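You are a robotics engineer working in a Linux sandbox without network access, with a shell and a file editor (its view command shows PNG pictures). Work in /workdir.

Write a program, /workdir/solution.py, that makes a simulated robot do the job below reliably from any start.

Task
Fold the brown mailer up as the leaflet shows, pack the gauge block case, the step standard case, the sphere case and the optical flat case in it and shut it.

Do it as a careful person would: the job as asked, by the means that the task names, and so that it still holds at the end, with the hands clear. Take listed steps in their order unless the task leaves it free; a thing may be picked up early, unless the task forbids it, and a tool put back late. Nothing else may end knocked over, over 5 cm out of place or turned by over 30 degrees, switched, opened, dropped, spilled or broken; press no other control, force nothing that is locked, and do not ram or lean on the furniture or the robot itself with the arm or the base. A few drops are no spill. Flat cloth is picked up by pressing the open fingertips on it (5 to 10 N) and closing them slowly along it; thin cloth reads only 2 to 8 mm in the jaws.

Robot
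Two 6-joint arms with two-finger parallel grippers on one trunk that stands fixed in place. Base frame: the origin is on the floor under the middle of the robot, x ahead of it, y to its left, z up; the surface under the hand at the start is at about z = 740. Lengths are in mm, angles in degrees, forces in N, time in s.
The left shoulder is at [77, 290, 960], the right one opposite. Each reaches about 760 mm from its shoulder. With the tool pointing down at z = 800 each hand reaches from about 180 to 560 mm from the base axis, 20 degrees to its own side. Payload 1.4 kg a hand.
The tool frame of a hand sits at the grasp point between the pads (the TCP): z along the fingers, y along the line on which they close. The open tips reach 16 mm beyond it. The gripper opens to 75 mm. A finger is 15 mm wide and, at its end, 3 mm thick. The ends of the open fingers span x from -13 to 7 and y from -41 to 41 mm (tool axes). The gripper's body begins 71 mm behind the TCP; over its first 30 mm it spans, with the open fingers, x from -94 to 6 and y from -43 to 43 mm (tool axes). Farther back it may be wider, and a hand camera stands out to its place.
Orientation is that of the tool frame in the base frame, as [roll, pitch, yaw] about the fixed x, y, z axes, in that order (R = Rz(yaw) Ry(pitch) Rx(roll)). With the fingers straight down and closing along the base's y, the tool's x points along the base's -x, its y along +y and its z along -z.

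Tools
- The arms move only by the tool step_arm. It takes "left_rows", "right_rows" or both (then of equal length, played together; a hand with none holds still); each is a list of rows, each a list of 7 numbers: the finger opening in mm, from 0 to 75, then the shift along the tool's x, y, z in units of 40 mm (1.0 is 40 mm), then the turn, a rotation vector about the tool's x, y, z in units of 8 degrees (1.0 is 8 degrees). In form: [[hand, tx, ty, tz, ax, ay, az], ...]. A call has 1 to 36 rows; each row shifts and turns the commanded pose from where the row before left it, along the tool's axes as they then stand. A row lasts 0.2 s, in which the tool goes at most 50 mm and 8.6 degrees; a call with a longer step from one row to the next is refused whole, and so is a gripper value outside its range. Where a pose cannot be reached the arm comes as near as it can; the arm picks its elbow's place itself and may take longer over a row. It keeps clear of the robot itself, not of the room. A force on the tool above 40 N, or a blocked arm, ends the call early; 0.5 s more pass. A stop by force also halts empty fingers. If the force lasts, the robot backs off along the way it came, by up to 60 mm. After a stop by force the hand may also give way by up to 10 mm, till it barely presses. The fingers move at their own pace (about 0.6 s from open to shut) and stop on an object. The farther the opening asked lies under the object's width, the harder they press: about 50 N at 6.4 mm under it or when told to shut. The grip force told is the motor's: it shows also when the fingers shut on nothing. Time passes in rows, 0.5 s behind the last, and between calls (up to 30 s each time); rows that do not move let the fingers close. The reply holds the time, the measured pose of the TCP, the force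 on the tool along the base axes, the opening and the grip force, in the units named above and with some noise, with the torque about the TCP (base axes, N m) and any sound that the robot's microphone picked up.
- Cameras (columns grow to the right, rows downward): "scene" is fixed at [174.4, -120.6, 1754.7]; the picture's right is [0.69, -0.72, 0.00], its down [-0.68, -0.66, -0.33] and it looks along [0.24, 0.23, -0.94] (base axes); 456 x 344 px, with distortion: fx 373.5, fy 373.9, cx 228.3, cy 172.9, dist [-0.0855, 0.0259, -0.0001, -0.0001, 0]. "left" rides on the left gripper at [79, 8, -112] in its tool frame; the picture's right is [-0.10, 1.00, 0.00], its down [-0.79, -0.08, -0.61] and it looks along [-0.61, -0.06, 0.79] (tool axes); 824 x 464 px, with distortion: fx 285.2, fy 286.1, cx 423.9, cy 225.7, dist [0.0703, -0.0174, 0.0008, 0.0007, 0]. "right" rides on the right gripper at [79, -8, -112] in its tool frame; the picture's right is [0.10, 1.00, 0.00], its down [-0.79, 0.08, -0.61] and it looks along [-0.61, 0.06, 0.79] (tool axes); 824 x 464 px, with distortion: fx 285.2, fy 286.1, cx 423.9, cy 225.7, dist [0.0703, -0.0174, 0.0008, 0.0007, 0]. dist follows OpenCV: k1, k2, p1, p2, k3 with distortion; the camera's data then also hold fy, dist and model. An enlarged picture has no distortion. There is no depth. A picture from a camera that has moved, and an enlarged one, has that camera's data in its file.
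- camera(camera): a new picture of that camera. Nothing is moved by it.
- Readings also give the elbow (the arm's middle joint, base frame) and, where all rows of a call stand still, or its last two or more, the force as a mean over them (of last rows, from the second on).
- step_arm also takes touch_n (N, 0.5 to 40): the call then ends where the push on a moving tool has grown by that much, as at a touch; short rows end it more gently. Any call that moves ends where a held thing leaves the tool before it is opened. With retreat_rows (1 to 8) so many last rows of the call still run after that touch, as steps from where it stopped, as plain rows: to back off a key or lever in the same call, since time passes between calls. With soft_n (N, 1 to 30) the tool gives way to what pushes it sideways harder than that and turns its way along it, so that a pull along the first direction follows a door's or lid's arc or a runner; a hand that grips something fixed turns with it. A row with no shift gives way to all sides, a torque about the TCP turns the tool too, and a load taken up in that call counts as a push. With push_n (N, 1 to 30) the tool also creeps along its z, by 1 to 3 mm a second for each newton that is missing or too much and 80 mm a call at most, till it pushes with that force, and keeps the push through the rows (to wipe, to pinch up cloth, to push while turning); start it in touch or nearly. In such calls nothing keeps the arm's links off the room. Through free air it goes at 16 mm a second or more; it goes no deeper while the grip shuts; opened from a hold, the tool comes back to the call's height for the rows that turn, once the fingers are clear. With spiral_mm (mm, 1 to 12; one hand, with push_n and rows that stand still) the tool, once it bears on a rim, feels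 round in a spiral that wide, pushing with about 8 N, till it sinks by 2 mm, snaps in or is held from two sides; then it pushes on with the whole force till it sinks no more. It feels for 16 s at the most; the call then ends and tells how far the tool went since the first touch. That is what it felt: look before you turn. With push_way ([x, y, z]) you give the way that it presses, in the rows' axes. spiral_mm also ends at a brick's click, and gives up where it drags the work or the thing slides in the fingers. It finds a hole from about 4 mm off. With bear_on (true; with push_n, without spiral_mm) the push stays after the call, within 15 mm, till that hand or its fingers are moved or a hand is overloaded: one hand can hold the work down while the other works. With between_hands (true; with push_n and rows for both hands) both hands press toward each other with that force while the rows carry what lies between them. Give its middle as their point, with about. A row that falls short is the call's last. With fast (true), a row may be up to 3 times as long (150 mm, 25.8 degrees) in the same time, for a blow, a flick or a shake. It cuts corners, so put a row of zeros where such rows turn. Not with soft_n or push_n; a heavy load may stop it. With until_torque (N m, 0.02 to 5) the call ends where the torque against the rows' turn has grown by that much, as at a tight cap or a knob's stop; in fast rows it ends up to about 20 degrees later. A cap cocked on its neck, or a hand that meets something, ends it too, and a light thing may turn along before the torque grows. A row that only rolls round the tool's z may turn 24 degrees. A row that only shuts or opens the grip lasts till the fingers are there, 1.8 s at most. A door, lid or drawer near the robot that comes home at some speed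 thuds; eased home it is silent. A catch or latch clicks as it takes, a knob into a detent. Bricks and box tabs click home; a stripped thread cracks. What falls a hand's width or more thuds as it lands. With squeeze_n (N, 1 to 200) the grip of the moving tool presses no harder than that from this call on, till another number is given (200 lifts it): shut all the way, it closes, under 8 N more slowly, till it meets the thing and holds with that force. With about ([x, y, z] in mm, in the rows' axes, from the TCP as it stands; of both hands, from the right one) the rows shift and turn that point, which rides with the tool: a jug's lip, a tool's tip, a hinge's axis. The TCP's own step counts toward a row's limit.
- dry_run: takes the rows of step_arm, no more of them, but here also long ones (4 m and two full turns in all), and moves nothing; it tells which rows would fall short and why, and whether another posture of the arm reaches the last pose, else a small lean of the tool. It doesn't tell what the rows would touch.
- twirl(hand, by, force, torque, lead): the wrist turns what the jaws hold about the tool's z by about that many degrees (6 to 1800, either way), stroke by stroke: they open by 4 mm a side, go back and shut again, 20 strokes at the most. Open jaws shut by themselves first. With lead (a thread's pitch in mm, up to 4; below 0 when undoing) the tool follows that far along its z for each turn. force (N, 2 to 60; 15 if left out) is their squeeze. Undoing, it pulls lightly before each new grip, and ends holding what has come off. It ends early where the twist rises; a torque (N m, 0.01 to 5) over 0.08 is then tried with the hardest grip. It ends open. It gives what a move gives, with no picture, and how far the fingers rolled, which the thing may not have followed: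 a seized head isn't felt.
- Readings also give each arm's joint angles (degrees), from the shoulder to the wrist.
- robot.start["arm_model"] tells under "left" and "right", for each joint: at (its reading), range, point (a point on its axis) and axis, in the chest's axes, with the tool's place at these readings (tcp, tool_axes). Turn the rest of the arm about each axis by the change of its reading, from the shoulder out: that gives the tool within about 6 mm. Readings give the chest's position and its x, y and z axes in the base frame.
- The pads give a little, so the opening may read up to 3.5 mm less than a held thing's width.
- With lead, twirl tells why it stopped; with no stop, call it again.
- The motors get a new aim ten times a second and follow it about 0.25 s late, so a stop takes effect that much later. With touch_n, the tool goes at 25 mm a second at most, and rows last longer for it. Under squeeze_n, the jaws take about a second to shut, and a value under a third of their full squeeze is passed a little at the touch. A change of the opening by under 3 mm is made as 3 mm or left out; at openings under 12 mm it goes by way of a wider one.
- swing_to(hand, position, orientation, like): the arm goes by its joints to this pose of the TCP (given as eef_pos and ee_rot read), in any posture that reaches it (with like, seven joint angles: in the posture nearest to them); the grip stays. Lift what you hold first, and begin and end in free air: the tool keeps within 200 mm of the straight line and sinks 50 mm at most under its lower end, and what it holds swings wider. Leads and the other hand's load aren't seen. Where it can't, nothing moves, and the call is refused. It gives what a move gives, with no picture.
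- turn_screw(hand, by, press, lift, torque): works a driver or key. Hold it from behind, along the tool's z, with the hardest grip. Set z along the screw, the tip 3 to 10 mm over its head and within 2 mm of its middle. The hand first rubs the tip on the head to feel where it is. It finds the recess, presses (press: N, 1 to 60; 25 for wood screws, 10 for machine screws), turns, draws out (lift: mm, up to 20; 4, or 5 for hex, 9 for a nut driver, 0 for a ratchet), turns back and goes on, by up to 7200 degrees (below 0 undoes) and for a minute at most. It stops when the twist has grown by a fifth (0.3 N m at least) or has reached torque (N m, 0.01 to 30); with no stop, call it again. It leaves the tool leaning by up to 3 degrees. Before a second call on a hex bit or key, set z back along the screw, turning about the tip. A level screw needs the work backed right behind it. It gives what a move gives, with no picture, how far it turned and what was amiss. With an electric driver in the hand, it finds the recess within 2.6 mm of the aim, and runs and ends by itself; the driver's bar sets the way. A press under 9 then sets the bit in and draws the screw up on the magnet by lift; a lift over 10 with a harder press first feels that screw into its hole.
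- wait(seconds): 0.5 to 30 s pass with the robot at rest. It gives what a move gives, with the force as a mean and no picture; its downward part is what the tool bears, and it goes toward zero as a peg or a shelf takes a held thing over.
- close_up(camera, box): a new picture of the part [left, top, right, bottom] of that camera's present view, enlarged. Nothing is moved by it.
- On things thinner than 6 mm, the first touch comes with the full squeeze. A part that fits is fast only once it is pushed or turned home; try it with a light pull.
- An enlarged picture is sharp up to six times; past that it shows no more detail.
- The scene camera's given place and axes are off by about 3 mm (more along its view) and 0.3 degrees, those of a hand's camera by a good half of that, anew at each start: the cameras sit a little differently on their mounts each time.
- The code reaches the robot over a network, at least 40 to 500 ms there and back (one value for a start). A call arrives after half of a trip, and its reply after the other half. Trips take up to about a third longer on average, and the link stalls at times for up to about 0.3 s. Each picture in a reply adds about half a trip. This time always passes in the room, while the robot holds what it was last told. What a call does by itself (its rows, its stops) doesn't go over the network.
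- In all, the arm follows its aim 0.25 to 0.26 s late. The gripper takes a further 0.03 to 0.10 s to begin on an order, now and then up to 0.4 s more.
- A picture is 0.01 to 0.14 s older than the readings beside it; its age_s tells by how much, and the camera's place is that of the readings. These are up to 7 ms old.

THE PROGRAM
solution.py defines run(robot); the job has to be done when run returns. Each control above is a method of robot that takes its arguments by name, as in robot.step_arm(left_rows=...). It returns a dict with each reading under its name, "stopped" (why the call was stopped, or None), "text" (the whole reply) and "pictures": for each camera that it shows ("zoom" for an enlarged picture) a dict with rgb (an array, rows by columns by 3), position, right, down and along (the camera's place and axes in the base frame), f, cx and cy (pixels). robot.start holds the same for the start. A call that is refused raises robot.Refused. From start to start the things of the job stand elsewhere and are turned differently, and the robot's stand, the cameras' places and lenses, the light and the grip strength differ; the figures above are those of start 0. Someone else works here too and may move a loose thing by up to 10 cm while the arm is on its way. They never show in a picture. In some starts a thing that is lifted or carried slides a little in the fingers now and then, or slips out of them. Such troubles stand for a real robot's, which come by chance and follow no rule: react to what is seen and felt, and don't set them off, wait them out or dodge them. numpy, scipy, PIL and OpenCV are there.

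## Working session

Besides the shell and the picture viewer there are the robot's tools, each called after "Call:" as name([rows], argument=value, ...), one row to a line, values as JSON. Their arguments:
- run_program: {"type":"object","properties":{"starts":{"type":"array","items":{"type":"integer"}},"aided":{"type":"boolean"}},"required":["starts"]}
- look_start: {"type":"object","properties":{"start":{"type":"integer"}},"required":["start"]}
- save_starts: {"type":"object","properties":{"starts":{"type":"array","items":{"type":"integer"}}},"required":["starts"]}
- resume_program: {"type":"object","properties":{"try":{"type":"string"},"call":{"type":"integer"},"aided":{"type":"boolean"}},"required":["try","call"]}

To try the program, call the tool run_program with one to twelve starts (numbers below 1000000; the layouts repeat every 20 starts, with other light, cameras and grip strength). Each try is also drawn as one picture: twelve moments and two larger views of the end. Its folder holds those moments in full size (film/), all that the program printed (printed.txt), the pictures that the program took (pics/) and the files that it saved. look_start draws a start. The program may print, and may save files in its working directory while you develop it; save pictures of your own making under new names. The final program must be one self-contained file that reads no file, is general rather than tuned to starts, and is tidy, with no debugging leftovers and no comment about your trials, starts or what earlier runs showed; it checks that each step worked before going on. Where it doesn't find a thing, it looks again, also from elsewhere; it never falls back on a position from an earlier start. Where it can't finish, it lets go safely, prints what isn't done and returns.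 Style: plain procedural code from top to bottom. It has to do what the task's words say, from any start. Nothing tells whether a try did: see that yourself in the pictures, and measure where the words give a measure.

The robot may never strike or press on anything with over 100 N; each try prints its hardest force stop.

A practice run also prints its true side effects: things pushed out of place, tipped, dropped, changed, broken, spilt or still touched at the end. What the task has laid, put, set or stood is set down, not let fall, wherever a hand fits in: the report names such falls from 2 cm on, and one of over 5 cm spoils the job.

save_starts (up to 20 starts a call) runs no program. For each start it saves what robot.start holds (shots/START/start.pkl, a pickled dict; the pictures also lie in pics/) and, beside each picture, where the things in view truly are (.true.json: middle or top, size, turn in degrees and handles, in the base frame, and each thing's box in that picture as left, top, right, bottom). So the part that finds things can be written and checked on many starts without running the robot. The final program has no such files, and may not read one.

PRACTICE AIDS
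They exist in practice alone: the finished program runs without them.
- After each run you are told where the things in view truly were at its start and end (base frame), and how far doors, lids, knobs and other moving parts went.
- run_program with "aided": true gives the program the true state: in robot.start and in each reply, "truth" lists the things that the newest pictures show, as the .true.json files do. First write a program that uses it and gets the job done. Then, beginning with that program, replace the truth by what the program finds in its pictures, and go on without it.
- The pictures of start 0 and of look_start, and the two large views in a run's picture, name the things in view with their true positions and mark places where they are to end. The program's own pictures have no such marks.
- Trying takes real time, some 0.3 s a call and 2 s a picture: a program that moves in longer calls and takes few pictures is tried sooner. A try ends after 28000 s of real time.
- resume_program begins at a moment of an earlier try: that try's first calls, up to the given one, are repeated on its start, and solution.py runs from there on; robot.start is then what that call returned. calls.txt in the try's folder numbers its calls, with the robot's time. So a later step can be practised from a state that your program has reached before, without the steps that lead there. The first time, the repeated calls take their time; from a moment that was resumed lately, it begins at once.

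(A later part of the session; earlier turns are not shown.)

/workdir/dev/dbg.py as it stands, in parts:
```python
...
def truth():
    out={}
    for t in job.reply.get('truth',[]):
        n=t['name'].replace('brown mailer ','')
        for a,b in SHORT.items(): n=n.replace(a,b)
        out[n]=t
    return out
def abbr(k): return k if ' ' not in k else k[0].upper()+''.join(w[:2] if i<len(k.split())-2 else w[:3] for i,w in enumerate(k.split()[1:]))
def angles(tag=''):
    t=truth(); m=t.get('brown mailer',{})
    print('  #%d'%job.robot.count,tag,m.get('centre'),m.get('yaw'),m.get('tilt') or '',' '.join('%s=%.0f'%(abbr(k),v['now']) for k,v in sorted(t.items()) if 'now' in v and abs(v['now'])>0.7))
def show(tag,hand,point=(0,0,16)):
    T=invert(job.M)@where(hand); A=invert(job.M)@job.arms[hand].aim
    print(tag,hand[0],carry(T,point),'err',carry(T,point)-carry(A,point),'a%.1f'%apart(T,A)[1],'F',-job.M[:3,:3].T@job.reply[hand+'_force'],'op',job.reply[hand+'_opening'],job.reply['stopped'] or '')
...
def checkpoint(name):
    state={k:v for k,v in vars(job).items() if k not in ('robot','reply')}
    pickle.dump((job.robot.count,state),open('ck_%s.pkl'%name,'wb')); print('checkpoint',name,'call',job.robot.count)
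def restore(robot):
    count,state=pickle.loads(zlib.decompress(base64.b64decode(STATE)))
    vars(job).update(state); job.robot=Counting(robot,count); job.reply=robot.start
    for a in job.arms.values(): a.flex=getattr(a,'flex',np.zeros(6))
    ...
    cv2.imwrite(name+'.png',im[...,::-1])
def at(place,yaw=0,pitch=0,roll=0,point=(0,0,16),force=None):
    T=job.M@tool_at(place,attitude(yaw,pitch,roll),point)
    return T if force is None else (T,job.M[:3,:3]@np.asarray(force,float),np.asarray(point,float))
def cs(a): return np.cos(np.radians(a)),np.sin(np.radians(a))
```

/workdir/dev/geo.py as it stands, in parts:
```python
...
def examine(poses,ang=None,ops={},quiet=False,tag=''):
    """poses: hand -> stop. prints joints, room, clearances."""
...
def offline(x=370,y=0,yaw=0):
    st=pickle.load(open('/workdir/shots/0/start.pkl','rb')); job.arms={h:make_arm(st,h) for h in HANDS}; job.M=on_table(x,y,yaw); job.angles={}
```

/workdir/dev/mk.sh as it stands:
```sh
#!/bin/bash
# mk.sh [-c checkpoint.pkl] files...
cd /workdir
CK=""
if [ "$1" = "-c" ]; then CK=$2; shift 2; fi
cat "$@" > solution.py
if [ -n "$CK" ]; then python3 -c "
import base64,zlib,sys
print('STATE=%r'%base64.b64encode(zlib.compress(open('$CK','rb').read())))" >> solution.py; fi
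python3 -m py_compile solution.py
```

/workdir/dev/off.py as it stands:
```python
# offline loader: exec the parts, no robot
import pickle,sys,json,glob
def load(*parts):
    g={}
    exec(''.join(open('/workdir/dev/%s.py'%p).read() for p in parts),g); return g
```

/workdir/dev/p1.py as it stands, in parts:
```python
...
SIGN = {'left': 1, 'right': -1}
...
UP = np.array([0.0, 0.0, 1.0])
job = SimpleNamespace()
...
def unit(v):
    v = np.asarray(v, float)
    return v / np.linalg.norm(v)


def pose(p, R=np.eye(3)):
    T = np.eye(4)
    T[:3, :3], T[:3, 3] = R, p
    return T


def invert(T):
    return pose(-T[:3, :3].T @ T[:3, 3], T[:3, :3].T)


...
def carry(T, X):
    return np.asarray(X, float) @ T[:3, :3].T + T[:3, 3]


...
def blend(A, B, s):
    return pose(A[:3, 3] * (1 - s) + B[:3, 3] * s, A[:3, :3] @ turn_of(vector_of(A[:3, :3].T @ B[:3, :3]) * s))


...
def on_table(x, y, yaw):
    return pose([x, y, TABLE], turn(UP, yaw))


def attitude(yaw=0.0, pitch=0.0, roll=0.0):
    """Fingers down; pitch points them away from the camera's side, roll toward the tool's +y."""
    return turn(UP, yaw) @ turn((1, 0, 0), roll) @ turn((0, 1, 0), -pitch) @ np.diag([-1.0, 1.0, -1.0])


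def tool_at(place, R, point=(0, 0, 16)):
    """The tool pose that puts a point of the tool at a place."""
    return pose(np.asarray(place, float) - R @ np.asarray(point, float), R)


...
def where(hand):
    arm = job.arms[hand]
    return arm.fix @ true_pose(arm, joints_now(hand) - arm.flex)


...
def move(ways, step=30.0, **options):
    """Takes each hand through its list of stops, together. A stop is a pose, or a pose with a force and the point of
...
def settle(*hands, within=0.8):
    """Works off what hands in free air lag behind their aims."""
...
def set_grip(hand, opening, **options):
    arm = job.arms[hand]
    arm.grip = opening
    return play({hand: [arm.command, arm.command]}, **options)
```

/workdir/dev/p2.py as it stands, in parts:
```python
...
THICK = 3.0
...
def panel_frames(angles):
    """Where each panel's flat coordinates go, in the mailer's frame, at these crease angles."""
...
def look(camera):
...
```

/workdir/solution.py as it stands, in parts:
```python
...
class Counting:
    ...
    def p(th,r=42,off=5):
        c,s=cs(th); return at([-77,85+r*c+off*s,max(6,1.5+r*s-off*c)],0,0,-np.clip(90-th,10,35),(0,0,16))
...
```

```bash
cd /workdir
cat > /tmp/a.py <<'E'
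import sys; sys.path.insert(0,'/workdir/dev')
from off import *; globals().update(load('p1','p2','dbg','geo'))
offline(365,0,0)
print(job.arms['left'].limits.tolist())
def handle(wall,th,gam,beta,r,v,cam=1):
    s=1 if wall=='back' else -1
    c,sn=cs(beta); z=np.array([-s*sn,-c,0]); x=cam*np.array([-s*c,sn,0]); R=np.c_[x,np.cross(z,x),z]
    ang={wall:th,'left '+wall+' ear':gam}
    return job.M@panel_frames(ang)['left '+wall+' ear']@tool_at([s*(54+r),v,1.5],R),ang
for wall in ('back','front'):
  for beta in (30,):
    for th,gam in ((0,50),(0,40),(20,35),(45,20),(70,5),(90,0),(110,-5),(130,-12),(150,-20),(165,-25),(170,-28)):
        T,ang=handle(wall,th,gam,beta,28,110)
        examine({'left':T},ang,{'left':3},tag='%s b%d th%d g%d'%(wall,beta,th,gam))
E
python3 /tmp/a.py
```

```text
[[-148.0, 173.0], [-88.0, 118.0], [2.0, 175.0], [-88.0, 88.0], [2.0, 178.0], [-118.0, 118.0]]
back b30 th0 g50 l q[12, 84, 30, 80, 49, -9] room -66 off 19/14 tab 6 x 405 {'left back ear': 0, 'left wing': 12} |
back b30 th0 g40 l q[10, 82, 37, 81, 41, -15] room -56 off 8/11 tab -6 x 395 {'left back ear': 0, 'left wing': 7} |
back b30 th20 g35 l q[10, 71, 53, 72, 41, -22] room 16 off 6/1 tab 26 x 381 {'left back ear': 0, 'left wing': 6} |
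back b30 th45 g20 l q[8, 55, 83, 45, 34, -40] room 32 off 6/1 tab 27 x 364 {'left back ear': 0, 'left wing': 7} |
back b30 th70 g5 l q[8, 48, 97, 34, 29, -65] room 27 off 6/1 tab 3 x 385 {'left back ear': 0, 'left wing': 1} |
back b30 th90 g0 l q[8, 39, 114, 13, 30, -73] room 28 off 5/1 tab 5 x 371 {'left back ear': 0, 'left wing': 0} |
back b30 th110 g-5 l q[10, 33, 129, -9, 33, -82] room 31 off 5/1 tab 3 x 325 {'left back ear': 0, 'left wing': 1} |
back b30 th130 g-12 l q[11, 32, 140, -27, 37, -95] room 23 off 6/1 tab 14 x 291 {'left back ear': 0, 'left wing': 5} |
back b30 th150 g-20 l q[14, 35, 150, -48, 44, -108] room 10 off 6/1 tab 21 x 269 {'left back ear': 0, 'left wing': 7} |
back b30 th165 g-25 l q[17, 44, 155, -70, 50, -115] room 3 off 6/1 tab 14 x 250 {'left back ear': 0, 'left inner': 11, 'left wing': 6} |
back b30 th170 g-28 l q[18, 46, 156, -75, 53, -118] room -3 off 6/1 tab 7 x 242 {'left back ear': 0, 'left inner': 8, 'left wing': 5} |
front b30 th0 g50 l q[49, 45, 175, -88, 90, -118] room -6 off 3/2 tab 6 x 118 {'left front ear': 0} |
front b30 th0 g40 l q[44, 70, 175, -88, 82, -118] room -162 off 134/33 tab -6 x 87 {'left front ear': 0} |
front b30 th20 g35 l q[31, 29, 173, -67, 62, -112] room 2 off 7/1 tab 26 x 160 {'left front ear': 0} |
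front b30 th45 g20 l q[19, 21, 164, -41, 43, -98] room 11 off 6/1 tab 27 x 182 {'left front ear': 0} |
front b30 th70 g5 l q[14, 22, 157, -31, 35, -75] room 18 off 6/1 tab 3 x 217 {'left front ear': 0} |
front b30 th90 g0 l q[12, 24, 144, -8, 31, -67] room 29 off 6/1 tab 5 x 263 {'left front ear': 0} |
front b30 th110 g-5 l q[11, 32, 130, 12, 29, -59] room 27 off 6/1 tab 3 x 277 {'left front ear': 0} |
front b30 th130 g-12 l q[10, 40, 117, 28, 29, -48] room 27 off 6/1 tab 14 x 268 {'left front ear': 0} |
front b30 th150 g-20 l q[10, 50, 102, 44, 31, -37] room 29 off 6/1 tab 21 x 273 {'left front ear': 0} |
front b30 th165 g-25 l q[10, 60, 88, 60, 32, -33] room 28 off 6/1 tab 14 x 290 {'left front ear': 0, 'left inner': 12} |
front b30 th170 g-28 l q[10, 63, 84, 64, 33, -29] room 24 off 7/1 tab 7 x 297 {'left front ear': 0, 'left inner': 8} |
```

```bash
cd /workdir; cat > /tmp/a.py <<'E'
import sys; sys.path.insert(0,'/workdir/dev')
from off import *; globals().update(load('p1','p2','dbg','geo'))
def handle(wall,th,gam,beta,r,v,cam=1):
    s=1 if wall=='back' else -1
    c,sn=cs(beta); z=np.array([-s*sn,-c,0]); x=cam*np.array([-s*c,sn,0]); R=np.c_[x,np.cross(z,x),z]
    ang={wall:th,'left '+wall+' ear':gam}
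    return job.M@panel_frames(ang)['left '+wall+' ear']@tool_at([s*(54+r),v,1.5],R),ang
for wall,Ms in (('back',[(335,0,0),(320,0,0),(335,40,0)]),('front',[(400,0,0),(420,0,0),(400,-40,0)])):
  for M in Ms:
    offline(*M)
    for th,gam in ((0,55),(0,48),(90,0),(165,-25)):
        T,ang=handle(wall,th,gam,27,33,112)
        if wall=='front': ang['back']=88
        examine({'left':T},ang,{'left':3},tag='%s %s th%d g%d'%(wall,M,th,gam))
import pickle
for k in range(20):
    t=json.load(open(glob.glob('/workdir/shots/%d/pics/*scene.true.json'%k)[0]))
    t=t if isinstance(t,list) else t.get('things',t)
    m=[x for x in t if x['name']=='brown mailer'][0]
    print(k,m['centre'][:2],m['yaw']+90,[(x['name'][:4],x['centre'][:2]) for x in t if 'case' in x['name'] and 'goal' not in x['name']])
E
python3 /tmp/a.py
```

```text
back (335, 0, 0) th0 g55 l q[14, 85, 25, 88, 52, -3] room -26 off 23/5 tab 18 x 390 {'left back ear': 0} |
back (335, 0, 0) th0 g48 l q[12, 86, 27, 88, 47, -9] room -26 off 22/5 tab 9 x 390 {'left back ear': 0} |
back (335, 0, 0) th90 g0 l q[8, 35, 123, 7, 27, -73] room 25 off 5/1 tab 2 x 341 {'left back ear': 0, 'left wing': 6} |
back (335, 0, 0) th165 g-25 l q[17, 43, 161, -74, 47, -117] room 1 off 6/1 tab 16 x 224 {'left back ear': 0, 'left wing': 11} |
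back (320, 0, 0) th0 g55 l q[14, 76, 44, 84, 52, -3] room 4 off 6/1 tab 18 x 375 {'left back ear': 0} |
back (320, 0, 0) th0 g48 l q[12, 77, 45, 84, 47, -9] room 4 off 7/1 tab 9 x 375 {'left back ear': 0} |
back (320, 0, 0) th90 g0 l q[8, 33, 127, 5, 28, -72] room 26 off 5/1 tab 2 x 326 {'left back ear': 0, 'left wing': 6} |
back (320, 0, 0) th165 g-25 l q[18, 45, 164, -79, 48, -115] room 3 off 7/1 tab 16 x 209 {'left back ear': 0, 'left wing': 11} |
back (335, 40, 0) th0 g55 l q[9, 82, 33, 88, 54, -8] room -22 off 19/4 tab 18 x 390 {'left back ear': 0} |
back (335, 40, 0) th0 g48 l q[7, 85, 30, 88, 49, -14] room -34 off 28/7 tab 9 x 390 {'left back ear': 0} |
back (335, 40, 0) th90 g0 l q[1, 36, 119, 23, 27, -88] room 25 off 5/1 tab 2 x 341 {'left back ear': 0, 'left wing': 6} |
back (335, 40, 0) th165 g-25 l q[6, 40, 162, -64, 40, -118] room -26 off 2/10 tab 16 x 222 {'left back ear': 0, 'left wing': 11} |
front (400, 0, 0) th0 g55 l q[42, 28, 169, -60, 85, -118] room -25 off 3/10 tab 18 x 154 {'left front ear': 0} |
front (400, 0, 0) th0 g48 l q[38, 39, 171, -78, 78, -118] room -22 off 3/9 tab 9 x 154 {'left front ear': 0} |
front (400, 0, 0) th90 g0 l q[9, 29, 135, -1, 28, -71] room 26 off 6/1 tab 2 x 298 {'left front ear': 0} |
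front (400, 0, 0) th165 g-25 l q[8, 64, 77, 64, 31, -31] room 24 off 6/1 tab 16 x 322 {'left front ear': 0, 'left back ear': 3, 'left wing': 2} |
front (420, 0, 0) th0 g55 l q[38, 28, 166, -56, 82, -118] room -33 off 4/13 tab 18 x 174 {'left front ear': 0} |
front (420, 0, 0) th0 g48 l q[34, 37, 168, -71, 76, -118] room -30 off 3/11 tab 9 x 174 {'left front ear': 0} |
front (420, 0, 0) th90 g0 l q[8, 32, 130, 3, 28, -72] room 26 off 6/1 tab 2 x 318 {'left front ear': 0} |
front (420, 0, 0) th165 g-25 l q[8, 68, 68, 70, 32, -32] room 18 off 6/1 tab 16 x 342 {'left front ear': 0, 'left back ear': 3, 'left wing': 2} |
front (400, -40, 0) th0 g55 l q[50, 28, 163, -54, 90, -118] room -9 off 5/4 tab 18 x 155 {'left front ear': 0} |
front (400, -40, 0) th0 g48 l q[47, 36, 166, -70, 85, -118] room -6 off 6/3 tab 9 x 155 {'left front ear': 0} |
front (400, -40, 0) th90 g0 l q[16, 30, 137, -15, 31, -57] room 29 off 6/1 tab 2 x 298 {'left front ear': 0} |
front (400, -40, 0) th165 g-25 l q[14, 63, 78, 56, 29, -22] room 27 off 7/1 tab 16 x 322 {'left front ear': 0, 'left back ear': 3, 'left wing': 2} |
0 [403.0, 18.0] -2.0 [('gaug', [297.0, 298.0]), ('step', [411.0, 315.0]), ('sphe', [566.0, -237.0]), ('opti', [372.0, -298.0])]
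1 [343.0, 46.0] 2.0 [('gaug', [347.0, 321.0]), ('step', [446.0, 356.0]), ('sphe', [340.0, -231.0]), ('opti', [547.0, -231.0])]
2 [463.0, 101.0] 7.0 [('gaug', [345.0, 267.0]), ('step', [524.0, 384.0]), ('sphe', [443.0, -165.0]), ('opti', [645.0, -184.0])]
3 [445.0, 115.0] -6.0 [('gaug', [659.0, 395.0]), ('step', [413.0, 425.0]), ('sphe', [526.0, -109.0]), ('opti', [415.0, -254.0])]
4 [409.0, 10.0] 2.0 [('gaug', [371.0, 354.0]), ('step', [445.0, 391.0]), ('sphe', [321.0, -342.0]), ('opti', [535.0, -208.0])]
5 [375.0, 67.0] -4.0 [('gaug', [394.0, 355.0]), ('step', [292.0, 260.0]), ('sphe', [601.0, -185.0]), ('opti', [516.0, -161.0])]
6 [351.0, 21.0] -1.0 [('gaug', [381.0, 365.0]), ('step', [498.0, 205.0]), ('sphe', [339.0, -367.0]), ('opti', [455.0, -236.0])]
7 [309.0, 15.0] 22.0 [('gaug', [275.0, 268.0]), ('step', [410.0, 301.0]), ('sphe', [494.0, -179.0]), ('opti', [297.0, -245.0])]
8 [328.0, 13.0] 2.0 [('gaug', [273.0, 300.0]), ('step', [441.0, 192.0]), ('sphe', [314.0, -247.0]), ('opti', [588.0, -173.0])]
9 [457.0, 136.0] 5.0 [('gaug', [460.0, 476.0]), ('step', [346.0, 323.0]), ('sphe', [537.0, -274.0]), ('opti', [463.0, -247.0])]
10 [424.0, 30.0] 10.0 [('gaug', [631.0, 236.0]), ('step', [306.0, 332.0]), ('sphe', [413.0, -259.0]), ('opti', [300.0, -187.0])]
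11 [325.0, 10.0] -21.0 [('gaug', [376.0, 284.0]), ('step', [340.0, 383.0]), ('sphe', [507.0, -243.0]), ('opti', [337.0, -289.0])]
12 [326.0, -17.0] 23.0 [('gaug', [500.0, 249.0]), ('step', [277.0, 364.0]), ('sphe', [554.0, -237.0]), ('opti', [434.0, -262.0])]
13 [435.0, 138.0] -7.0 [('gaug', [660.0, 283.0]), ('step', [594.0, 370.0]), ('sphe', [527.0, -215.0]), ('opti', [548.0, -144.0])]
14 [460.0, 93.0] -24.0 [('gaug', [487.0, 339.0]), ('step', [396.0, 322.0]), ('sphe', [484.0, -133.0]), ('opti', [408.0, -203.0])]
15 [411.0, 53.0] -10.0 [('gaug', [491.0, 397.0]), ('step', [605.0, 333.0]), ('sphe', [564.0, -347.0]), ('opti', [535.0, -230.0])]
16 [432.0, 112.0] -22.0 [('gaug', [475.0, 403.0]), ('step', [320.0, 354.0]), ('sphe', [535.0, -164.0]), ('opti', [372.0, -219.0])]
17 [342.0, 90.0] 7.0 [('gaug', [590.0, 280.0]), ('step', [491.0, 400.0]), ('sphe', [268.0, -329.0]), ('opti', [379.0, -175.0])]
18 [391.0, 29.0] -35.0 [('gaug', [359.0, 322.0]), ('step', [520.0, 373.0]), ('sphe', [363.0, -320.0]), ('opti', [338.0, -235.0])]
19 [413.0, -35.0] 17.0 [('gaug', [338.0, 291.0]), ('step', [512.0, 287.0]), ('sphe', [336.0, -367.0]), ('opti', [591.0, -293.0])]
```

```bash
cd /workdir; cat > /tmp/a.py <<'E'
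import sys; sys.path.insert(0,'/workdir/dev')
from off import *; globals().update(load('p1','p2','dbg','geo'))
def handle(wall,th,gam,beta,r,v,cam=1):
    s=1 if wall=='back' else -1
    c,sn=cs(beta); z=np.array([-s*sn,-c,0]); x=cam*np.array([-s*c,sn,0]); R=np.c_[x,np.cross(z,x),z]
    ang={wall:th,'left '+wall+' ear':gam}
    return job.M@panel_frames(ang)['left '+wall+' ear']@tool_at([s*(54+r),v,1.5],R),ang
for wall,Ms in (('back',[(335,0,0),(335,-20,0),(335,0,8)]),('front',[(390,0,0),(390,0,8)])):
  for M in Ms:
    offline(*M)
    for th,gam,b,cam in ((0,80,0,1),(60,80,0,1)) if wall=='back' else ((0,80,10,-1),(60,80,10,-1)):
        T,ang=handle(wall,th,gam,b,25,108,cam)
        if wall=='front': ang['back']=88
        examine({'left':T},ang,{'left':3},tag='%s %s S1 th%d g%d'%(wall,M,th,gam))
    for th,gam in ((25,40),(90,0),(165,-25)):
        T,ang=handle(wall,th,gam,29,35,112)
        if wall=='front': ang['back']=88
        examine({'left':T},ang,{'left':3},tag='%s %s th%d g%d'%(wall,M,th,gam))
E
python3 /tmp/a.py
```

```text
back (335, 0, 0) S1 th0 g80 l q[24, 47, 85, 45, 80, 24] room 43 off 6/1 tab 32 x 316 {'left back ear': 0} |
back (335, 0, 0) S1 th60 g80 l q[43, 27, 152, -56, 117, 23] room 23 off 7/1 tab 7 x 197 {'front': 9, 'left front ear': 6, 'left back ear': 0} |
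back (335, 0, 0) th25 g40 l q[12, 55, 80, 51, 45, -15] room 37 off 6/1 tab 35 x 340 {'left back ear': 0, 'left wing': 11} |
back (335, 0, 0) th90 g0 l q[9, 34, 123, 9, 30, -73] room 28 off 5/1 tab 9 x 341 {'left back ear': 0, 'left wing': 2} |
back (335, 0, 0) th165 g-25 l q[19, 45, 162, -79, 50, -114] room 4 off 7/1 tab 17 x 216 {'left back ear': 0, 'left wing': 8} |
back (335, -20, 0) S1 th0 g80 l q[26, 49, 81, 46, 80, 27] room 42 off 6/1 tab 32 x 316 {'left back ear': 0} |
back (335, -20, 0) S1 th60 g80 l q[46, 28, 149, -53, 119, 25] room 26 off 7/1 tab 7 x 197 {'front': 9, 'left front ear': 6, 'left back ear': 0} |
back (335, -20, 0) th25 g40 l q[14, 55, 80, 49, 45, -11] room 39 off 6/1 tab 35 x 340 {'left back ear': 0, 'left wing': 11} |
back (335, -20, 0) th90 g0 l q[12, 34, 124, 2, 30, -66] room 28 off 6/1 tab 9 x 341 {'left back ear': 0, 'left wing': 2} |
back (335, -20, 0) th165 g-25 l q[24, 45, 161, -80, 54, -110] room 8 off 7/1 tab 17 x 216 {'left back ear': 0, 'left wing': 8} |
back (335, 0, 8) S1 th0 g80 l q[23, 42, 93, 39, 81, 31] room 49 off 6/1 tab 32 x 297 {'left back ear': 0} |
back (335, 0, 8) S1 th60 g80 l q[48, 26, 152, -49, 127, 32] room 23 off 7/1 tab 7 x 185 {'front': 9, 'left front ear': 6, 'left back ear': 0} |
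back (335, 0, 8) th25 g40 l q[10, 47, 95, 37, 45, -6] room 43 off 6/1 tab 35 x 311 {'left back ear': 0, 'left wing': 11} |
back (335, 0, 8) th90 g0 l q[9, 28, 136, -11, 32, -58] room 30 off 6/1 tab 9 x 313 {'left back ear': 0, 'left wing': 2} |
back (335, 0, 8) th165 g-25 l q[26, 51, 169, -88, 63, -104] room -45 off 32/9 tab 17 x 174 {'left back ear': 0, 'left wing': 8} |
front (390, 0, 0) S1 th0 g80 l q[34, 23, 125, 18, 87, 35] room 50 off 6/1 tab 34 x 187 {'left front ear': 0} |
front (390, 0, 0) S1 th60 g80 l q[22, 84, 31, 88, 63, 17] room -145 off 63/22 tab 6 x 339 {'floor': 12, 'back': 0, 'lid': 1, 'left front ear': 0, 'left back ear': -1, 'left outer': 4, 'left wing': -1} |
front (390, 0, 0) th25 g40 l q[27, 15, 163, -31, 59, -118] room -5 off 5/2 tab 35 x 189 {'left front ear': 0} |
front (390, 0, 0) th90 g0 l q[10, 26, 137, -1, 30, -70] room 28 off 6/1 tab 9 x 288 {'left front ear': 0} |
front (390, 0, 0) th165 g-25 l q[9, 64, 77, 66, 32, -33] room 22 off 6/1 tab 17 x 319 {'left front ear': 0, 'left back ear': 0, 'left wing': 1} |
front (390, 0, 8) S1 th0 g80 l q[37, 22, 127, 17, 89, 46] room 48 off 6/1 tab 34 x 171 {'left front ear': 0} |
front (390, 0, 8) S1 th60 g80 l q[21, 81, 42, 88, 59, 23] room -54 off 43/11 tab 6 x 326 {'floor': 12, 'back': 0, 'lid': 1, 'left front ear': 0, 'left back ear': -1, 'left outer': 4, 'left wing': -1} |
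front (390, 0, 8) th25 g40 l q[37, 15, 167, -43, 70, -103] room 8 off 7/1 tab 35 x 167 {'left front ear': 0} |
front (390, 0, 8) th90 g0 l q[14, 22, 150, -26, 35, -50] room 25 off 6/1 tab 9 x 261 {'left front ear': 0} |
front (390, 0, 8) th165 g-25 l q[8, 55, 95, 46, 29, -20] room 27 off 6/1 tab 17 x 286 {'left front ear': 0, 'left back ear': 0, 'left wing': 1} |
```

```bash
cd /workdir; cat > dev/p4.py <<'E'


# ---------------------------------------------------------------- folding

TIP, HEEL = (0, 0, 16), (5, 0, 16)


def cs(degrees):
    return np.cos(np.radians(degrees)), np.sin(np.radians(degrees))


def at(hand, place, yaw=0, pitch=0, roll=0, point=TIP, force=None):
    """A stop in the mailer's frame. It is told as for the left hand, and mirrored for the right one."""
    s = SIGN[hand]
    mirror = np.array([1.0, s, 1.0])
    T = job.M @ tool_at(place * mirror, attitude(s * yaw, pitch, s * roll), point * mirror)
    return T if force is None else (T, job.M[:3, :3] @ (force * mirror), point * mirror)


def ready(hand):
    return at(hand, (-50, 230, 150), -30, 10)


def hold(hand, u, v, yaw=-80, pitch=25, roll=0, force=20):
    """Pins the card to the table with the fingertips."""
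    move({hand: [at(hand, (u, v, w), yaw, pitch, roll, HEEL) for w in (120, 15)]})
    settle(hand, within=2)
    move({hand: [at(hand, (u, v, 3), yaw, pitch, roll, HEEL, (0, 0, -f)) for f in np.linspace(0, force, 6)]})


def lift(*hands, by=100):
    """Takes the load off the hands and raises them."""
    aims = {hand: job.arms[hand].aim for hand in hands}
    move({hand: [T, pose(T[:3, 3] + by * UP, T[:3, :3])] for hand, T in aims.items()})


def drag(goal, hand='left'):
    """Slides the mailer to a pose on the table, with two fingertips on its floor."""
    job.arms[hand].grip = 75
    hold(hand, -15, 0, -60, 15, force=8)
    seat = invert(job.M) @ where(hand)
    aim = invert(job.M) @ job.arms[hand].aim
    way = unit(goal[:3, 3] - job.M[:3, 3] + 1e-6)
    move({hand: [(blend(job.M, goal, s) @ aim, 2.4 * way - 8 * UP, HEEL) for s in (0, 1, 1)] + [(goal @ aim, -8 * UP, HEEL)]}, step=15)
    M = where(hand) @ invert(seat)
    job.M = on_table(*M[:2, 3], np.degrees(np.arctan2(M[1, 0], M[0, 0])))
    lift(hand)


def pry(hand, u, edge, crease, angles, pitch=0):
    """Pushes the outer pad against the card's edge and lifts it by friction, round a crease that runs along u."""
    job.arms[hand].grip = 75
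    pad = (0, 37.5, 16)
    spot = lambda v, w, force=None: at(hand, (u, v, w), 0, pitch, -10, pad, force)
    move({hand: [spot(edge + 12, 120), spot(edge + 4, 15)]})
    settle(hand)
    way = [spot(edge + 4, 5), spot(edge + 4, 0, (0, 0, -4))] + [spot(edge, 0, (0, -f, -4)) for f in (4, 6, 8, 8, 8)]
    for angle in angles:
        c, s = cs(angle)
        way.append(spot(crease + (edge - crease) * c, (edge - crease) * s, (0, -5 * c - s, c - 5 * s)))
    move({hand: way})


def on_ear(wall, ear, slant, radius, v, press=None):
    """The stop at which the left fingers lie in the plane of the left back ear, slanted toward the wall's crease."""
    c, s = cs(slant)
    x, z = np.array([-c, s, 0]), np.array([-s, -c, 0])
    ear_frame = panel_frames({'back': wall, 'left back ear': ear})['left back ear']
    T = job.M @ ear_frame @ tool_at((54 + radius, v, THICK / 2), np.c_[x, np.cross(z, x), z])
    return T if press is None else (T, -press * UP, carry(invert(T) @ job.M, (50, 80, 0)))
E
cat >> dev/dbg.py <<'E'
def true_M():
    m=truth()['brown mailer']; return on_table(m['centre'][0],m['centre'][1],m['yaw']+90)
E
python3 - <<'E'
import re
s=open('/workdir/dev/dbg.py').read()
s=s.replace("def at(place,","def at0(place,").replace("def cs(a): return np.cos(np.radians(a)),np.sin(np.radians(a))\n","")
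open('/workdir/dev/dbg.py','w').write(s)
E
cat > dev/e12.py <<'E'
def run(robot):
    restore(robot)
    drag(on_table(335,-20,0)); look('left'); angles('dragged'); print(job.M[:2,3],job.M[1,0]*57.3)
    move({'left':ready('left')})
    job.M=true_M()
    hold('right',77,70)
    pry('left',77,134,85,(5,10,15,22,30,40,50,60)); angles('pried')
    move({'left':[at('left',(77,100,30),0,0,-10,(0,37.5,16)),at('left',(77,92,22),0,0,-10,(0,37.5,16))]}); angles()
    for op in (60,45,30,15):
        job.arms['left'].grip=op
        move({'left':at('left',(79,92,22),0,0,-10,(0,op/2,16))})
    job.arms['left'].grip=0
    move({'left':[on_ear(0,80,0,25,106)]*4}); show('grip','left'); look('left'); angles()
    lift('right'); move({'right':ready('right')}); angles()
    checkpoint('ear')
    for ths in ((0,10,20),(30,40),(50,58,58)):
        move({'left':[on_ear(th,80,0,25,106,5) for th in ths]}); show(str(ths),'left'); angles()
    move({'left':[on_ear(th,80,0,25,106,3) for th in (45,30,25)]}); angles()
    set_grip('left',30); angles(); lift('left'); look('left'); angles()
    checkpoint('s1')
E
dev/mk.sh -c runs/011_start0/ck_cal.pkl dev/p1.py dev/p2.py dev/p4.py dev/dbg.py dev/e12.py
```

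```text
(no output)
```

Call:
resume_program(try="011_start0", call=40, aided=true)

```text
start 0: the program ran to its end; ended at 135 s after 32 calls; force stops 0; side effects: none; picture: runs/025_start0/film.png
truly, at the start (base frame, mm): brown mailer middle [403.0, 18.0, 741.0], turned -92.0 degrees; gauge block case middle [297.0, 298.0, 750.0], turned -86.0 degrees; brown mailer inside top [407.0, 18.0, 743.0], turned -92.0 degrees; step standard case middle [411.0, 315.0, 749.0], turned 153.0 degrees; sphere case middle [566.0, -237.0, 752.0], turned 96.0 degrees; optical flat case middle [372.0, -298.0, 749.0], turned -82.0 degrees; brown mailer right front ear middle [317.0, -87.0, 741.0], turned to -0.0 degrees (shut 90.0, open 0.0); brown mailer right wall top middle [397.0, -132.0, 741.0], turned to 0.0 degrees (shut 90.0, open 0.0); brown mailer right inner wall middle [395.0, -163.0, 741.0], turned to 0.0 degrees (shut 90.0, open 0.0); brown mailer right outer wall middle [398.0, -99.0, 741.0], turned to -0.0 degrees (shut 90.0, open 0.0); brown mailer left front ear middle [326.0, 130.0, 741.0], turned to -0.0 degrees (shut 90.0, open 0.0); brown mailer front wall middle [321.0, 22.0, 741.0], turned to 0.0 degrees (shut 90.0, open 0.0); brown mailer left outer wall middle [408.0, 136.0, 741.0], turned to -0.0 degrees (shut 90.0, open 0.0); brown mailer left wall top middle [410.0, 168.0, 741.0], turned to 0.0 degrees (shut 90.0, open 0.0); brown mailer left inner wall middle [411.0, 200.0, 741.0], turned to 0.0 degrees (shut 90.0, open 0.0); brown mailer right back ear middle [480.0, -94.0, 741.0], turned to 0.0 degrees (shut 90.0, open 0.0)
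truly, at the end (base frame, mm): brown mailer middle [353.0, -12.0, 742.0], turned -89.0 degrees; gauge block case middle [297.0, 298.0, 750.0], turned -86.0 degrees; brown mailer inside top [357.0, -12.0, 743.0], turned -89.0 degrees; step standard case middle [411.0, 315.0, 749.0], turned 153.0 degrees; sphere case middle [566.0, -237.0, 752.0], turned 96.0 degrees; optical flat case middle [372.0, -298.0, 749.0], turned -82.0 degrees; brown mailer left back ear middle [432.0, 98.0, 748.0], turned to 16.1 degrees (shut 90.0, open 0.0); brown mailer left outer wall middle [350.0, 106.0, 742.0], turned to -0.0 degrees (shut 90.0, open 0.0); brown mailer back wall middle [436.0, -10.0, 741.0], turned to -0.0 degrees (shut 90.0, open 0.0); brown mailer left wall top middle [349.0, 138.0, 742.0], turned to 0.1 degrees (shut 90.0, open 0.0); brown mailer left lid wing middle [515.0, 91.0, 742.0], turned to 0.0 degrees (shut 90.0, open 0.0); brown mailer right inner wall middle [358.0, -193.0, 742.0], turned to 0.0 degrees (shut 90.0, open 0.0); brown mailer left inner wall middle [348.0, 170.0, 742.0], turned to 0.1 degrees (shut 90.0, open 0.0); brown mailer right wall top middle [357.0, -161.0, 742.0], turned to 0.0 degrees (shut 90.0, open 0.0); brown mailer lid middle [517.0, -7.0, 742.0], turned to 0.1 degrees (shut 90.0, open 0.0); brown mailer right front ear middle [274.0, -122.0, 742.0], turned to 0.2 degrees (shut 90.0, open 0.0)
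truly, parts that move: brown mailer right front ear turns from 90 (shut) to 0 (open) degrees: -0 at the start, -0 to 0.2 on the way, 0.2 at the end; brown mailer right wall top turns from 90 (shut) to 0 (open) degrees: 0 at the start, 0 to 0 on the way, 0 at the end; brown mailer right inner wall turns from 90 (shut) to 0 (open) degrees: 0 at the start, 0 to 0 on the way, 0 at the end; brown mailer right outer wall turns from 90 (shut) to 0 (open) degrees: -0 at the start, -0 to 0.1 on the way, 0.1 at the end; brown mailer left front ear turns from 90 (shut) to 0 (open) degrees: -0 at the start, -0 to 0.3 on the way, 0.3 at the end; brown mailer front wall turns from 90 (shut) to 0 (open) degrees: 0 at the start, 0 to 0 on the way, 0 at the end; brown mailer left outer wall turns from 90 (shut) to 0 (open) degrees: -0 at the start, -0 to -0 on the way, -0 at the end; brown mailer left wall top turns from 90 (shut) to 0 (open) degrees: 0 at the start, 0 to 0.1 on the way, 0.1 at the end
  #47 dragged [355.0, -10.0, 742.0] -90.0  
[340.  -19.9] 0.6551809924177757
  #56 pried [355.0, -10.0, 742.0] -90.0  Lbaear=49
  #57  [355.0, -10.0, 742.0] -90.0  Lbaear=34
grip l [81.2 93.8 24.2] err [2.2 5.1 2. ] a1.3 F [-0.3  0.4 -0.2] op 0.0 
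  #63  [355.0, -11.0, 742.0] -90.0  Lbaear=19
  #65  [355.0, -10.0, 742.0] -90.0  Lbaear=19
checkpoint ear call 65
(0, 10, 20) l [ 59.6 100.7  15.2] err [-10.8  12.1 -14.3] a3.2 F [-1.8  0.7  0.5] op 0.0 
  #66  [353.0, -12.0, 742.0] -89.0  Lbaear=16
(30, 40) l [ 37.1 103.4  13.1] err [-22.8  14.8 -20.3] a5.8 F [ 0.6 -0.4  0.5] op 0.0 
  #67  [353.0, -12.0, 742.0] -89.0  Lbaear=16
(50, 58, 58) l [ 27.9 105.3   8.2] err [-21.8  16.7 -25.5] a6.9 F [ 0.3 -0.1 -0.4] op 0.0 
  #68  [353.0, -12.0, 742.0] -89.0  Lbaear=16
  #69  [353.0, -12.0, 742.0] -89.0  Lbaear=16
  #70  [353.0, -12.0, 742.0] -89.0  Lbaear=16
  #72  [353.0, -12.0, 742.0] -89.0  Lbaear=16
checkpoint s1 call 72
```

```bash
cd /workdir; python3 - <<'E'
s=open('/workdir/dev/dbg.py').read()
s=s.replace("""def angles(tag=''):
""","""def angles(tag=''):
    pickle.dump((job.robot.count,{k:v for k,v in vars(job).items() if k not in ('robot','reply','views')}),open('ck_%d.pkl'%job.robot.count,'wb'))
""")
open('/workdir/dev/dbg.py','w').write(s)
E
cat > dev/r.sh <<'E'
#!/bin/bash
# r.sh RUN CALL exp  -> builds solution.py from the parts + dbg + experiment, with the state of that run's call
cd /workdir
P=$(ls dev/p[0-9].py)
if [ "$1" = "-" ]; then dev/mk.sh $P dev/dbg.py dev/$2.py; exit; fi
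dev/mk.sh -c $(ls runs/$1_*/ck_$2.pkl | head -1) $P dev/dbg.py dev/$3.py
E
chmod +x dev/r.sh; cp runs/011_start0/ck_cal.pkl runs/011_start0/ck_40.pkl
cat >> dev/p4.py <<'E'


def grip_ear(wall, ear, slant):
    """Scoops the left back ear up with the lower finger and takes it by its faces."""
    job.arms['left'].grip = 36
    T = on_ear(wall, ear, slant, 25 + slant / 3, 108)
    beside = lambda v, w: pose(job.M[:3, :3] @ (0, v, w) + T[:3, 3], T[:3, :3])
    move({'left': [beside(50, 70), beside(40, 4)]})
    settle('left')
    move({'left': [beside(20, 2), beside(0, 1)]}, step=10)
    settle('left')
    set_grip('left', 0)


def let_go_ear():
    T = job.arms['left'].aim
    move({'left': T})
    set_grip('left', 30)
    move({'left': [pose(job.M[:3, :3] @ (0, v, w) + T[:3, 3], T[:3, :3]) for v, w in ((40, 8), (60, 70))]})
E
cat > dev/e12.py <<'E'
def run(robot):
    restore(robot)
    drag(on_table(320,-28,0)); look('left'); angles('dragged'); print(job.M[:2,3],job.M[1,0]*57.3)
    move({'left':ready('left')})
    job.M=true_M()
    hold('right',77,70)
    pry('left',77,134,85,(5,10,15,22,30,40,50,55)); angles('pried')
    move({'left':[at('left',(77,150,60),0,0,-10,(0,37.5,16))]}); angles('released')
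    grip_ear(0,50,0); show('grip','left'); look('left'); angles()
    lift('right'); move({'right':ready('right')}); angles()
    for ths in ((0,10,20),(30,40),(50,54,54)):
        move({'left':[on_ear(th,50+th/5,0,25,108,5) for th in ths]}); show(str(ths),'left'); angles()
    move({'left':[on_ear(th,45,0,25,108,3) for th in (45,30,22)]}); angles()
    let_go_ear(); look('left'); angles('s1')
E
dev/r.sh 011 40 e12
```

```text
(no output)
```

Call:
resume_program(try="011_start0", call=40, aided=true)

```text
start 0: the program ran to its end; ended at 148 s after 43 calls; force stops 0; side effects: none; picture: runs/026_start0/film.png
truly, at the start (base frame, mm): brown mailer middle [403.0, 18.0, 741.0], turned -92.0 degrees; gauge block case middle [297.0, 298.0, 750.0], turned -86.0 degrees; brown mailer inside top [407.0, 18.0, 743.0], turned -92.0 degrees; step standard case middle [411.0, 315.0, 749.0], turned 153.0 degrees; sphere case middle [566.0, -237.0, 752.0], turned 96.0 degrees; optical flat case middle [372.0, -298.0, 749.0], turned -82.0 degrees; brown mailer right front ear middle [317.0, -87.0, 741.0], turned to -0.0 degrees (shut 90.0, open 0.0); brown mailer right wall top middle [397.0, -132.0, 741.0], turned to 0.0 degrees (shut 90.0, open 0.0); brown mailer right inner wall middle [395.0, -163.0, 741.0], turned to 0.0 degrees (shut 90.0, open 0.0); brown mailer right outer wall middle [398.0, -99.0, 741.0], turned to -0.0 degrees (shut 90.0, open 0.0); brown mailer left front ear middle [326.0, 130.0, 741.0], turned to -0.0 degrees (shut 90.0, open 0.0); brown mailer front wall middle [321.0, 22.0, 741.0], turned to 0.0 degrees (shut 90.0, open 0.0); brown mailer left outer wall middle [408.0, 136.0, 741.0], turned to -0.0 degrees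 (shut 90.0, open 0.0); brown mailer left wall top middle [410.0, 168.0, 741.0], turned to 0.0 degrees (shut 90.0, open 0.0); brown mailer left inner wall middle [411.0, 200.0, 741.0], turned to 0.0 degrees (shut 90.0, open 0.0); brown mailer right back ear middle [480.0, -94.0, 741.0], turned to 0.0 degrees (shut 90.0, open 0.0)
truly, at the end (base frame, mm): brown mailer middle [342.0, -17.0, 742.0], turned -90.0 degrees; gauge block case middle [297.0, 298.0, 750.0], turned -86.0 degrees; brown mailer inside top [346.0, -17.0, 743.0], turned -90.0 degrees; step standard case middle [411.0, 315.0, 749.0], turned 153.0 degrees; sphere case middle [566.0, -237.0, 752.0], turned 96.0 degrees; optical flat case middle [372.0, -298.0, 749.0], turned -82.0 degrees; brown mailer left back ear middle [418.0, 88.0, 763.0], turned to 31.1 degrees (shut 90.0, open 0.0); brown mailer left inner wall middle [343.0, 165.0, 742.0], turned to 0.0 degrees (shut 90.0, open 0.0); brown mailer left wall top middle [343.0, 133.0, 742.0], turned to 0.0 degrees (shut 90.0, open 0.0); brown mailer left lid wing middle [500.0, 80.0, 782.0], turned to 0.1 degrees (shut 90.0, open 0.0); brown mailer left outer wall middle [343.0, 101.0, 742.0], turned to 0.1 degrees (shut 90.0, open 0.0); brown mailer right inner wall middle [341.0, -198.0, 743.0], turned to 0.0 degrees (shut 90.0, open 0.0); brown mailer right wall top middle [341.0, -167.0, 742.0], turned to 0.1 degrees (shut 90.0, open 0.0); brown mailer left front ear middle [261.0, 92.0, 742.0], turned to 0.2 degrees (shut 90.0, open 0.0); brown mailer back wall middle [423.0, -17.0, 752.0], turned to 21.4 degrees (shut 90.0, open 0.0); brown mailer right outer wall middle [341.0, -134.0, 742.0], turned to 0.9 degrees (shut 90.0, open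 0.0)
truly, parts that move: brown mailer right front ear turns from 90 (shut) to 0 (open) degrees: -0 at the start, -0 to 0.2 on the way, 0.2 at the end; brown mailer right wall top turns from 90 (shut) to 0 (open) degrees: 0 at the start, 0 to 0.1 on the way, 0.1 at the end; brown mailer right inner wall turns from 90 (shut) to 0 (open) degrees: 0 at the start, 0 to 0 on the way, 0 at the end; brown mailer right outer wall turns from 90 (shut) to 0 (open) degrees: -0 at the start, -0 to 0.9 on the way, 0.9 at the end; brown mailer left front ear turns from 90 (shut) to 0 (open) degrees: -0 at the start, -0 to 0.2 on the way, 0.2 at the end; brown mailer front wall turns from 90 (shut) to 0 (open) degrees: 0 at the start, 0 to 0.4 on the way, 0.4 at the end; brown mailer left outer wall turns from 90 (shut) to 0 (open) degrees: -0 at the start, -0 to 0.2 on the way, 0.1 at the end; brown mailer left wall top turns from 90 (shut) to 0 (open) degrees: 0 at the start, 0 to 0 on the way, 0 at the end
  #48 dragged [347.0, -13.0, 742.0] -90.0  
[324.4 -27. ] 0.44138909398405424
  #60 pried [347.0, -13.0, 742.0] -90.0  Lbaear=41
  #61 released [347.0, -13.0, 742.0] -90.0  Lbaear=16
grip l [77.2 99.7 18.9] err [-1.8 -0.1 -1.2] a0.6 F [ 0.3 -0.4 -0.2] op 2.2 
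  #73  [347.0, -13.0, 742.0] -90.0  Lbaear=51
  #75  [347.0, -13.0, 742.0] -90.0  Lbaear=50
(0, 10, 20) l [68.9 98.5 26.7] err [-2.3  0.  -0.9] a0.8 F [-1.9 -0.2 -3.4] op 2.2 
  #76  [347.0, -13.0, 741.0] -90.0  back=20 Lbaear=54
(30, 40) l [57.  97.8 30.2] err [-3.6  0.6 -2.4] a1.3 F [-2.2  0.7 -3.1] op 2.2 
  #77  [345.0, -13.0, 741.0] -89.0  back=39 Lbaear=58
(50, 54, 54) l [47.7 96.7 30. ] err [-4.8  0.5 -3.6] a1.3 F [-0.2  0.  -5.2] op 2.2 
  #78  [343.0, -13.0, 741.0] -89.0  back=53 Lbaear=60
  #79  [341.0, -14.0, 741.0] -91.0  back=22 Lbaear=45
  #83 s1 [342.0, -17.0, 742.0] -90.0  back=21 Lbaear=31 Rout=1
```

```bash
cd /workdir; cat > dev/e13.py <<'E'
def run(robot):
    restore(robot)
    job.M=true_M()
    grip_ear(21,40,29); show('grip','left'); look('left'); angles()
    M0=job.M
    for ths in ((25,45,70),(90,),(110,),(130,),(150,),(160,),(167,167),(140,110,90)):
        way=[]
        for th in ths:
            way.append(on_ear(th,np.interp(th,(21,90,165),(40,0,-25)),29,35,108,np.interp(th,(21,165),(5,8))))
        move({'left':way}); show(str(ths),'left'); angles()
        if ths[0] in (90,167): look('scene')
    let_go_ear(); look('left'); look('scene'); angles('s2')
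E
dev/r.sh 026 83 e13
```

```text
(no output)
```

Call:
resume_program(try="026_start0", call=83, aided=true)

```text
start 0: the program ran to its end; ended at 183 s after 26 calls; force stops 0; side effects: none; picture: runs/027_start0/film.png
truly, at the start (base frame, mm): brown mailer middle [403.0, 18.0, 741.0], turned -92.0 degrees; gauge block case middle [297.0, 298.0, 750.0], turned -86.0 degrees; brown mailer inside top [407.0, 18.0, 743.0], turned -92.0 degrees; step standard case middle [411.0, 315.0, 749.0], turned 153.0 degrees; sphere case middle [566.0, -237.0, 752.0], turned 96.0 degrees; optical flat case middle [372.0, -298.0, 749.0], turned -82.0 degrees; brown mailer right front ear middle [317.0, -87.0, 741.0], turned to -0.0 degrees (shut 90.0, open 0.0); brown mailer right wall top middle [397.0, -132.0, 741.0], turned to 0.0 degrees (shut 90.0, open 0.0); brown mailer right inner wall middle [395.0, -163.0, 741.0], turned to 0.0 degrees (shut 90.0, open 0.0); brown mailer right outer wall middle [398.0, -99.0, 741.0], turned to -0.0 degrees (shut 90.0, open 0.0); brown mailer left front ear middle [326.0, 130.0, 741.0], turned to -0.0 degrees (shut 90.0, open 0.0); brown mailer front wall middle [321.0, 22.0, 741.0], turned to 0.0 degrees (shut 90.0, open 0.0); brown mailer left outer wall middle [408.0, 136.0, 741.0], turned to -0.0 degrees (shut 90.0, open 0.0); brown mailer left wall top middle [410.0, 168.0, 741.0], turned to 0.0 degrees (shut 90.0, open 0.0); brown mailer left inner wall middle [411.0, 200.0, 741.0], turned to 0.0 degrees (shut 90.0, open 0.0); brown mailer right back ear middle [480.0, -94.0, 741.0], turned to 0.0 degrees (shut 90.0, open 0.0)
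truly, at the end (base frame, mm): brown mailer middle [323.0, -17.0, 741.0], turned -96.0 degrees; gauge block case middle [297.0, 298.0, 750.0], turned -86.0 degrees; brown mailer inside top [327.0, -18.0, 743.0], turned -96.0 degrees; step standard case middle [411.0, 315.0, 749.0], turned 153.0 degrees; sphere case middle [566.0, -237.0, 752.0], turned 96.0 degrees; optical flat case middle [372.0, -298.0, 749.0], turned -82.0 degrees; brown mailer left lid wing middle [410.0, 71.0, 850.0], turned to -16.7 degrees (shut 90.0, open 0.0); brown mailer left back ear middle [391.0, 85.0, 769.0], turned to 3.7 degrees (shut 90.0, open 0.0); brown mailer left inner wall middle [342.0, 163.0, 743.0], turned to 0.0 degrees (shut 90.0, open 0.0); brown mailer left wall top middle [338.0, 132.0, 742.0], turned to 0.1 degrees (shut 90.0, open 0.0); brown mailer left outer wall middle [335.0, 100.0, 742.0], turned to 0.6 degrees (shut 90.0, open 0.0); brown mailer right lid wing middle [384.0, -122.0, 851.0], turned to 0.1 degrees (shut 90.0, open 0.0); brown mailer right inner wall middle [304.0, -198.0, 742.0], turned to -0.0 degrees (shut 90.0, open 0.0); brown mailer right wall top middle [308.0, -166.0, 742.0], turned to 0.0 degrees (shut 90.0, open 0.0); brown mailer lid middle [394.0, -25.0, 851.0], turned to 1.3 degrees (shut 90.0, open 0.0); brown mailer left front ear middle [253.0, 99.0, 743.0], turned to 1.3 degrees (shut 90.0, open 0.0)
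truly, parts that move: brown mailer right front ear turns from 90 (shut) to 0 (open) degrees: -0 at the start, -0 to 0.2 on the way, 0.2 at the end; brown mailer right wall top turns from 90 (shut) to 0 (open) degrees: 0 at the start, 0 to 0.1 on the way, 0 at the end; brown mailer right inner wall turns from 90 (shut) to 0 (open) degrees: 0 at the start, 0 to 0 on the way, -0 at the end; brown mailer right outer wall turns from 90 (shut) to 0 (open) degrees: -0 at the start, -0 to 0.9 on the way, 0.9 at the end; brown mailer left front ear turns from 90 (shut) to 0 (open) degrees: -0 at the start, -0 to 2 on the way, 1.3 at the end; brown mailer front wall turns from 90 (shut) to 0 (open) degrees: 0 at the start, 0 to 5.1 on the way, 5.1 at the end; brown mailer left outer wall turns from 90 (shut) to 0 (open) degrees: -0 at the start, -0 to 2.3 on the way, 0.6 at the end; brown mailer left wall top turns from 90 (shut) to 0 (open) degrees: 0 at the start, 0 to 0.1 on the way, 0.1 at the end
grip l [ 81.3 102.3  28.3] err [ 0.2 -0.4 -0.4] a0.2 F [-0.7  0.7  0.1] op 2.2 
  #94  [341.0, -18.0, 742.0] -90.0  back=21 Lbaear=40
(25, 45, 70) l [ 64.  107.7  36.8] err [2.4 0.1 0.8] a0.8 F [-2.8  1.3 -6. ] op 2.2 
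  #95  [339.0, -17.0, 742.0] -92.0  back=69 Lbaear=13 Lwin=-6 lid=-1
(90,) l [ 53.4 108.4  36.6] err [-0.6  0.4  0.1] a1.0 F [-0.2 -0.4 -3.6] op 2.2 
  #96  [327.0, -8.0, 742.0] -99.0  back=89 Lbaear=8 Lwin=-10 lid=-1
(110,) l [ 33.2 106.2  35.5] err [-11.3  -1.7   0.2] a3.8 F [-0.4  0.7 -6.9] op 2.2 
  #98  [319.0, -14.0, 741.0] -95.0  back=106 Lbaear=-2 Lwin=-22
(130,) l [ 21.8 104.9  31.6] err [-13.8  -2.5  -0.1] a4.3 F [ 0.6 -2.6 -8.8] op 2.2 
  #99  [318.0, -17.0, 741.0] -94.0  back=126 Lbaear=-10 Lwin=-30
(150,) l [ 15.3 102.1  28.2] err [-12.3  -4.6   2.4] a7.5 F [ -1.3  -3.9 -12.8] op 3.1 
  #100  [319.0, -20.0, 742.0] -93.0 1 back=140 front=1 Lbaear=-13 Lwin=-32 lid=4
(160,) l [12.3 94.4 30.7] err [-12.  -11.7   8.6] a8.8 F [  0.6  -5.  -19.1] op 4.6 
  #101  [319.0, -28.0, 745.0] -93.0 3 back=143 front=4 Lbaear=-15 Lout=1 Lwin=-31 lid=8
(167, 167) l [11.2 93.3 33.2] err [-10.9 -12.6  14.3] a9.7 F [  0.3  -6.6 -21. ] op 6.4 
  #102  [319.0, -29.0, 746.0] -93.0 5 back=144 front=5 Lbaear=-18 Lfrear=1 Lout=1 Lwin=-30 lid=11
(140, 110, 90) l [ 44.7 103.9  35.7] err [-9.3 -4.1 -0.8] a3.3 F [ 0.8  2.4 -5.6] op 2.2 
  #104  [318.0, -18.0, 745.0] -97.0 2 back=87 Lbaear=5 Lfrear=2 Lout=2 Lwin=-21 lid=3
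  #109 s2 [323.0, -17.0, 741.0] -96.0  Lbaear=4 Lfrear=1 Lwin=-17 lid=1
```

```bash
cd /workdir; ls runs/027_start0/pics runs/027_start0/film
```

```text
runs/027_start0/film:
00_70s.png
01_81s.png
02_88s.png
03_99s.png
04_106s.png
05_121s.png
06_129s.png
07_143s.png
08_151s.png
09_166s.png
10_174s.png
11_183s.png

runs/027_start0/pics:
107_left.json
107_left.png
120_left.json
120_left.png
123_scene.json
123_scene.png
129_scene.json
129_scene.png
134_left.json
134_left.png
135_scene.json
135_scene.png
```

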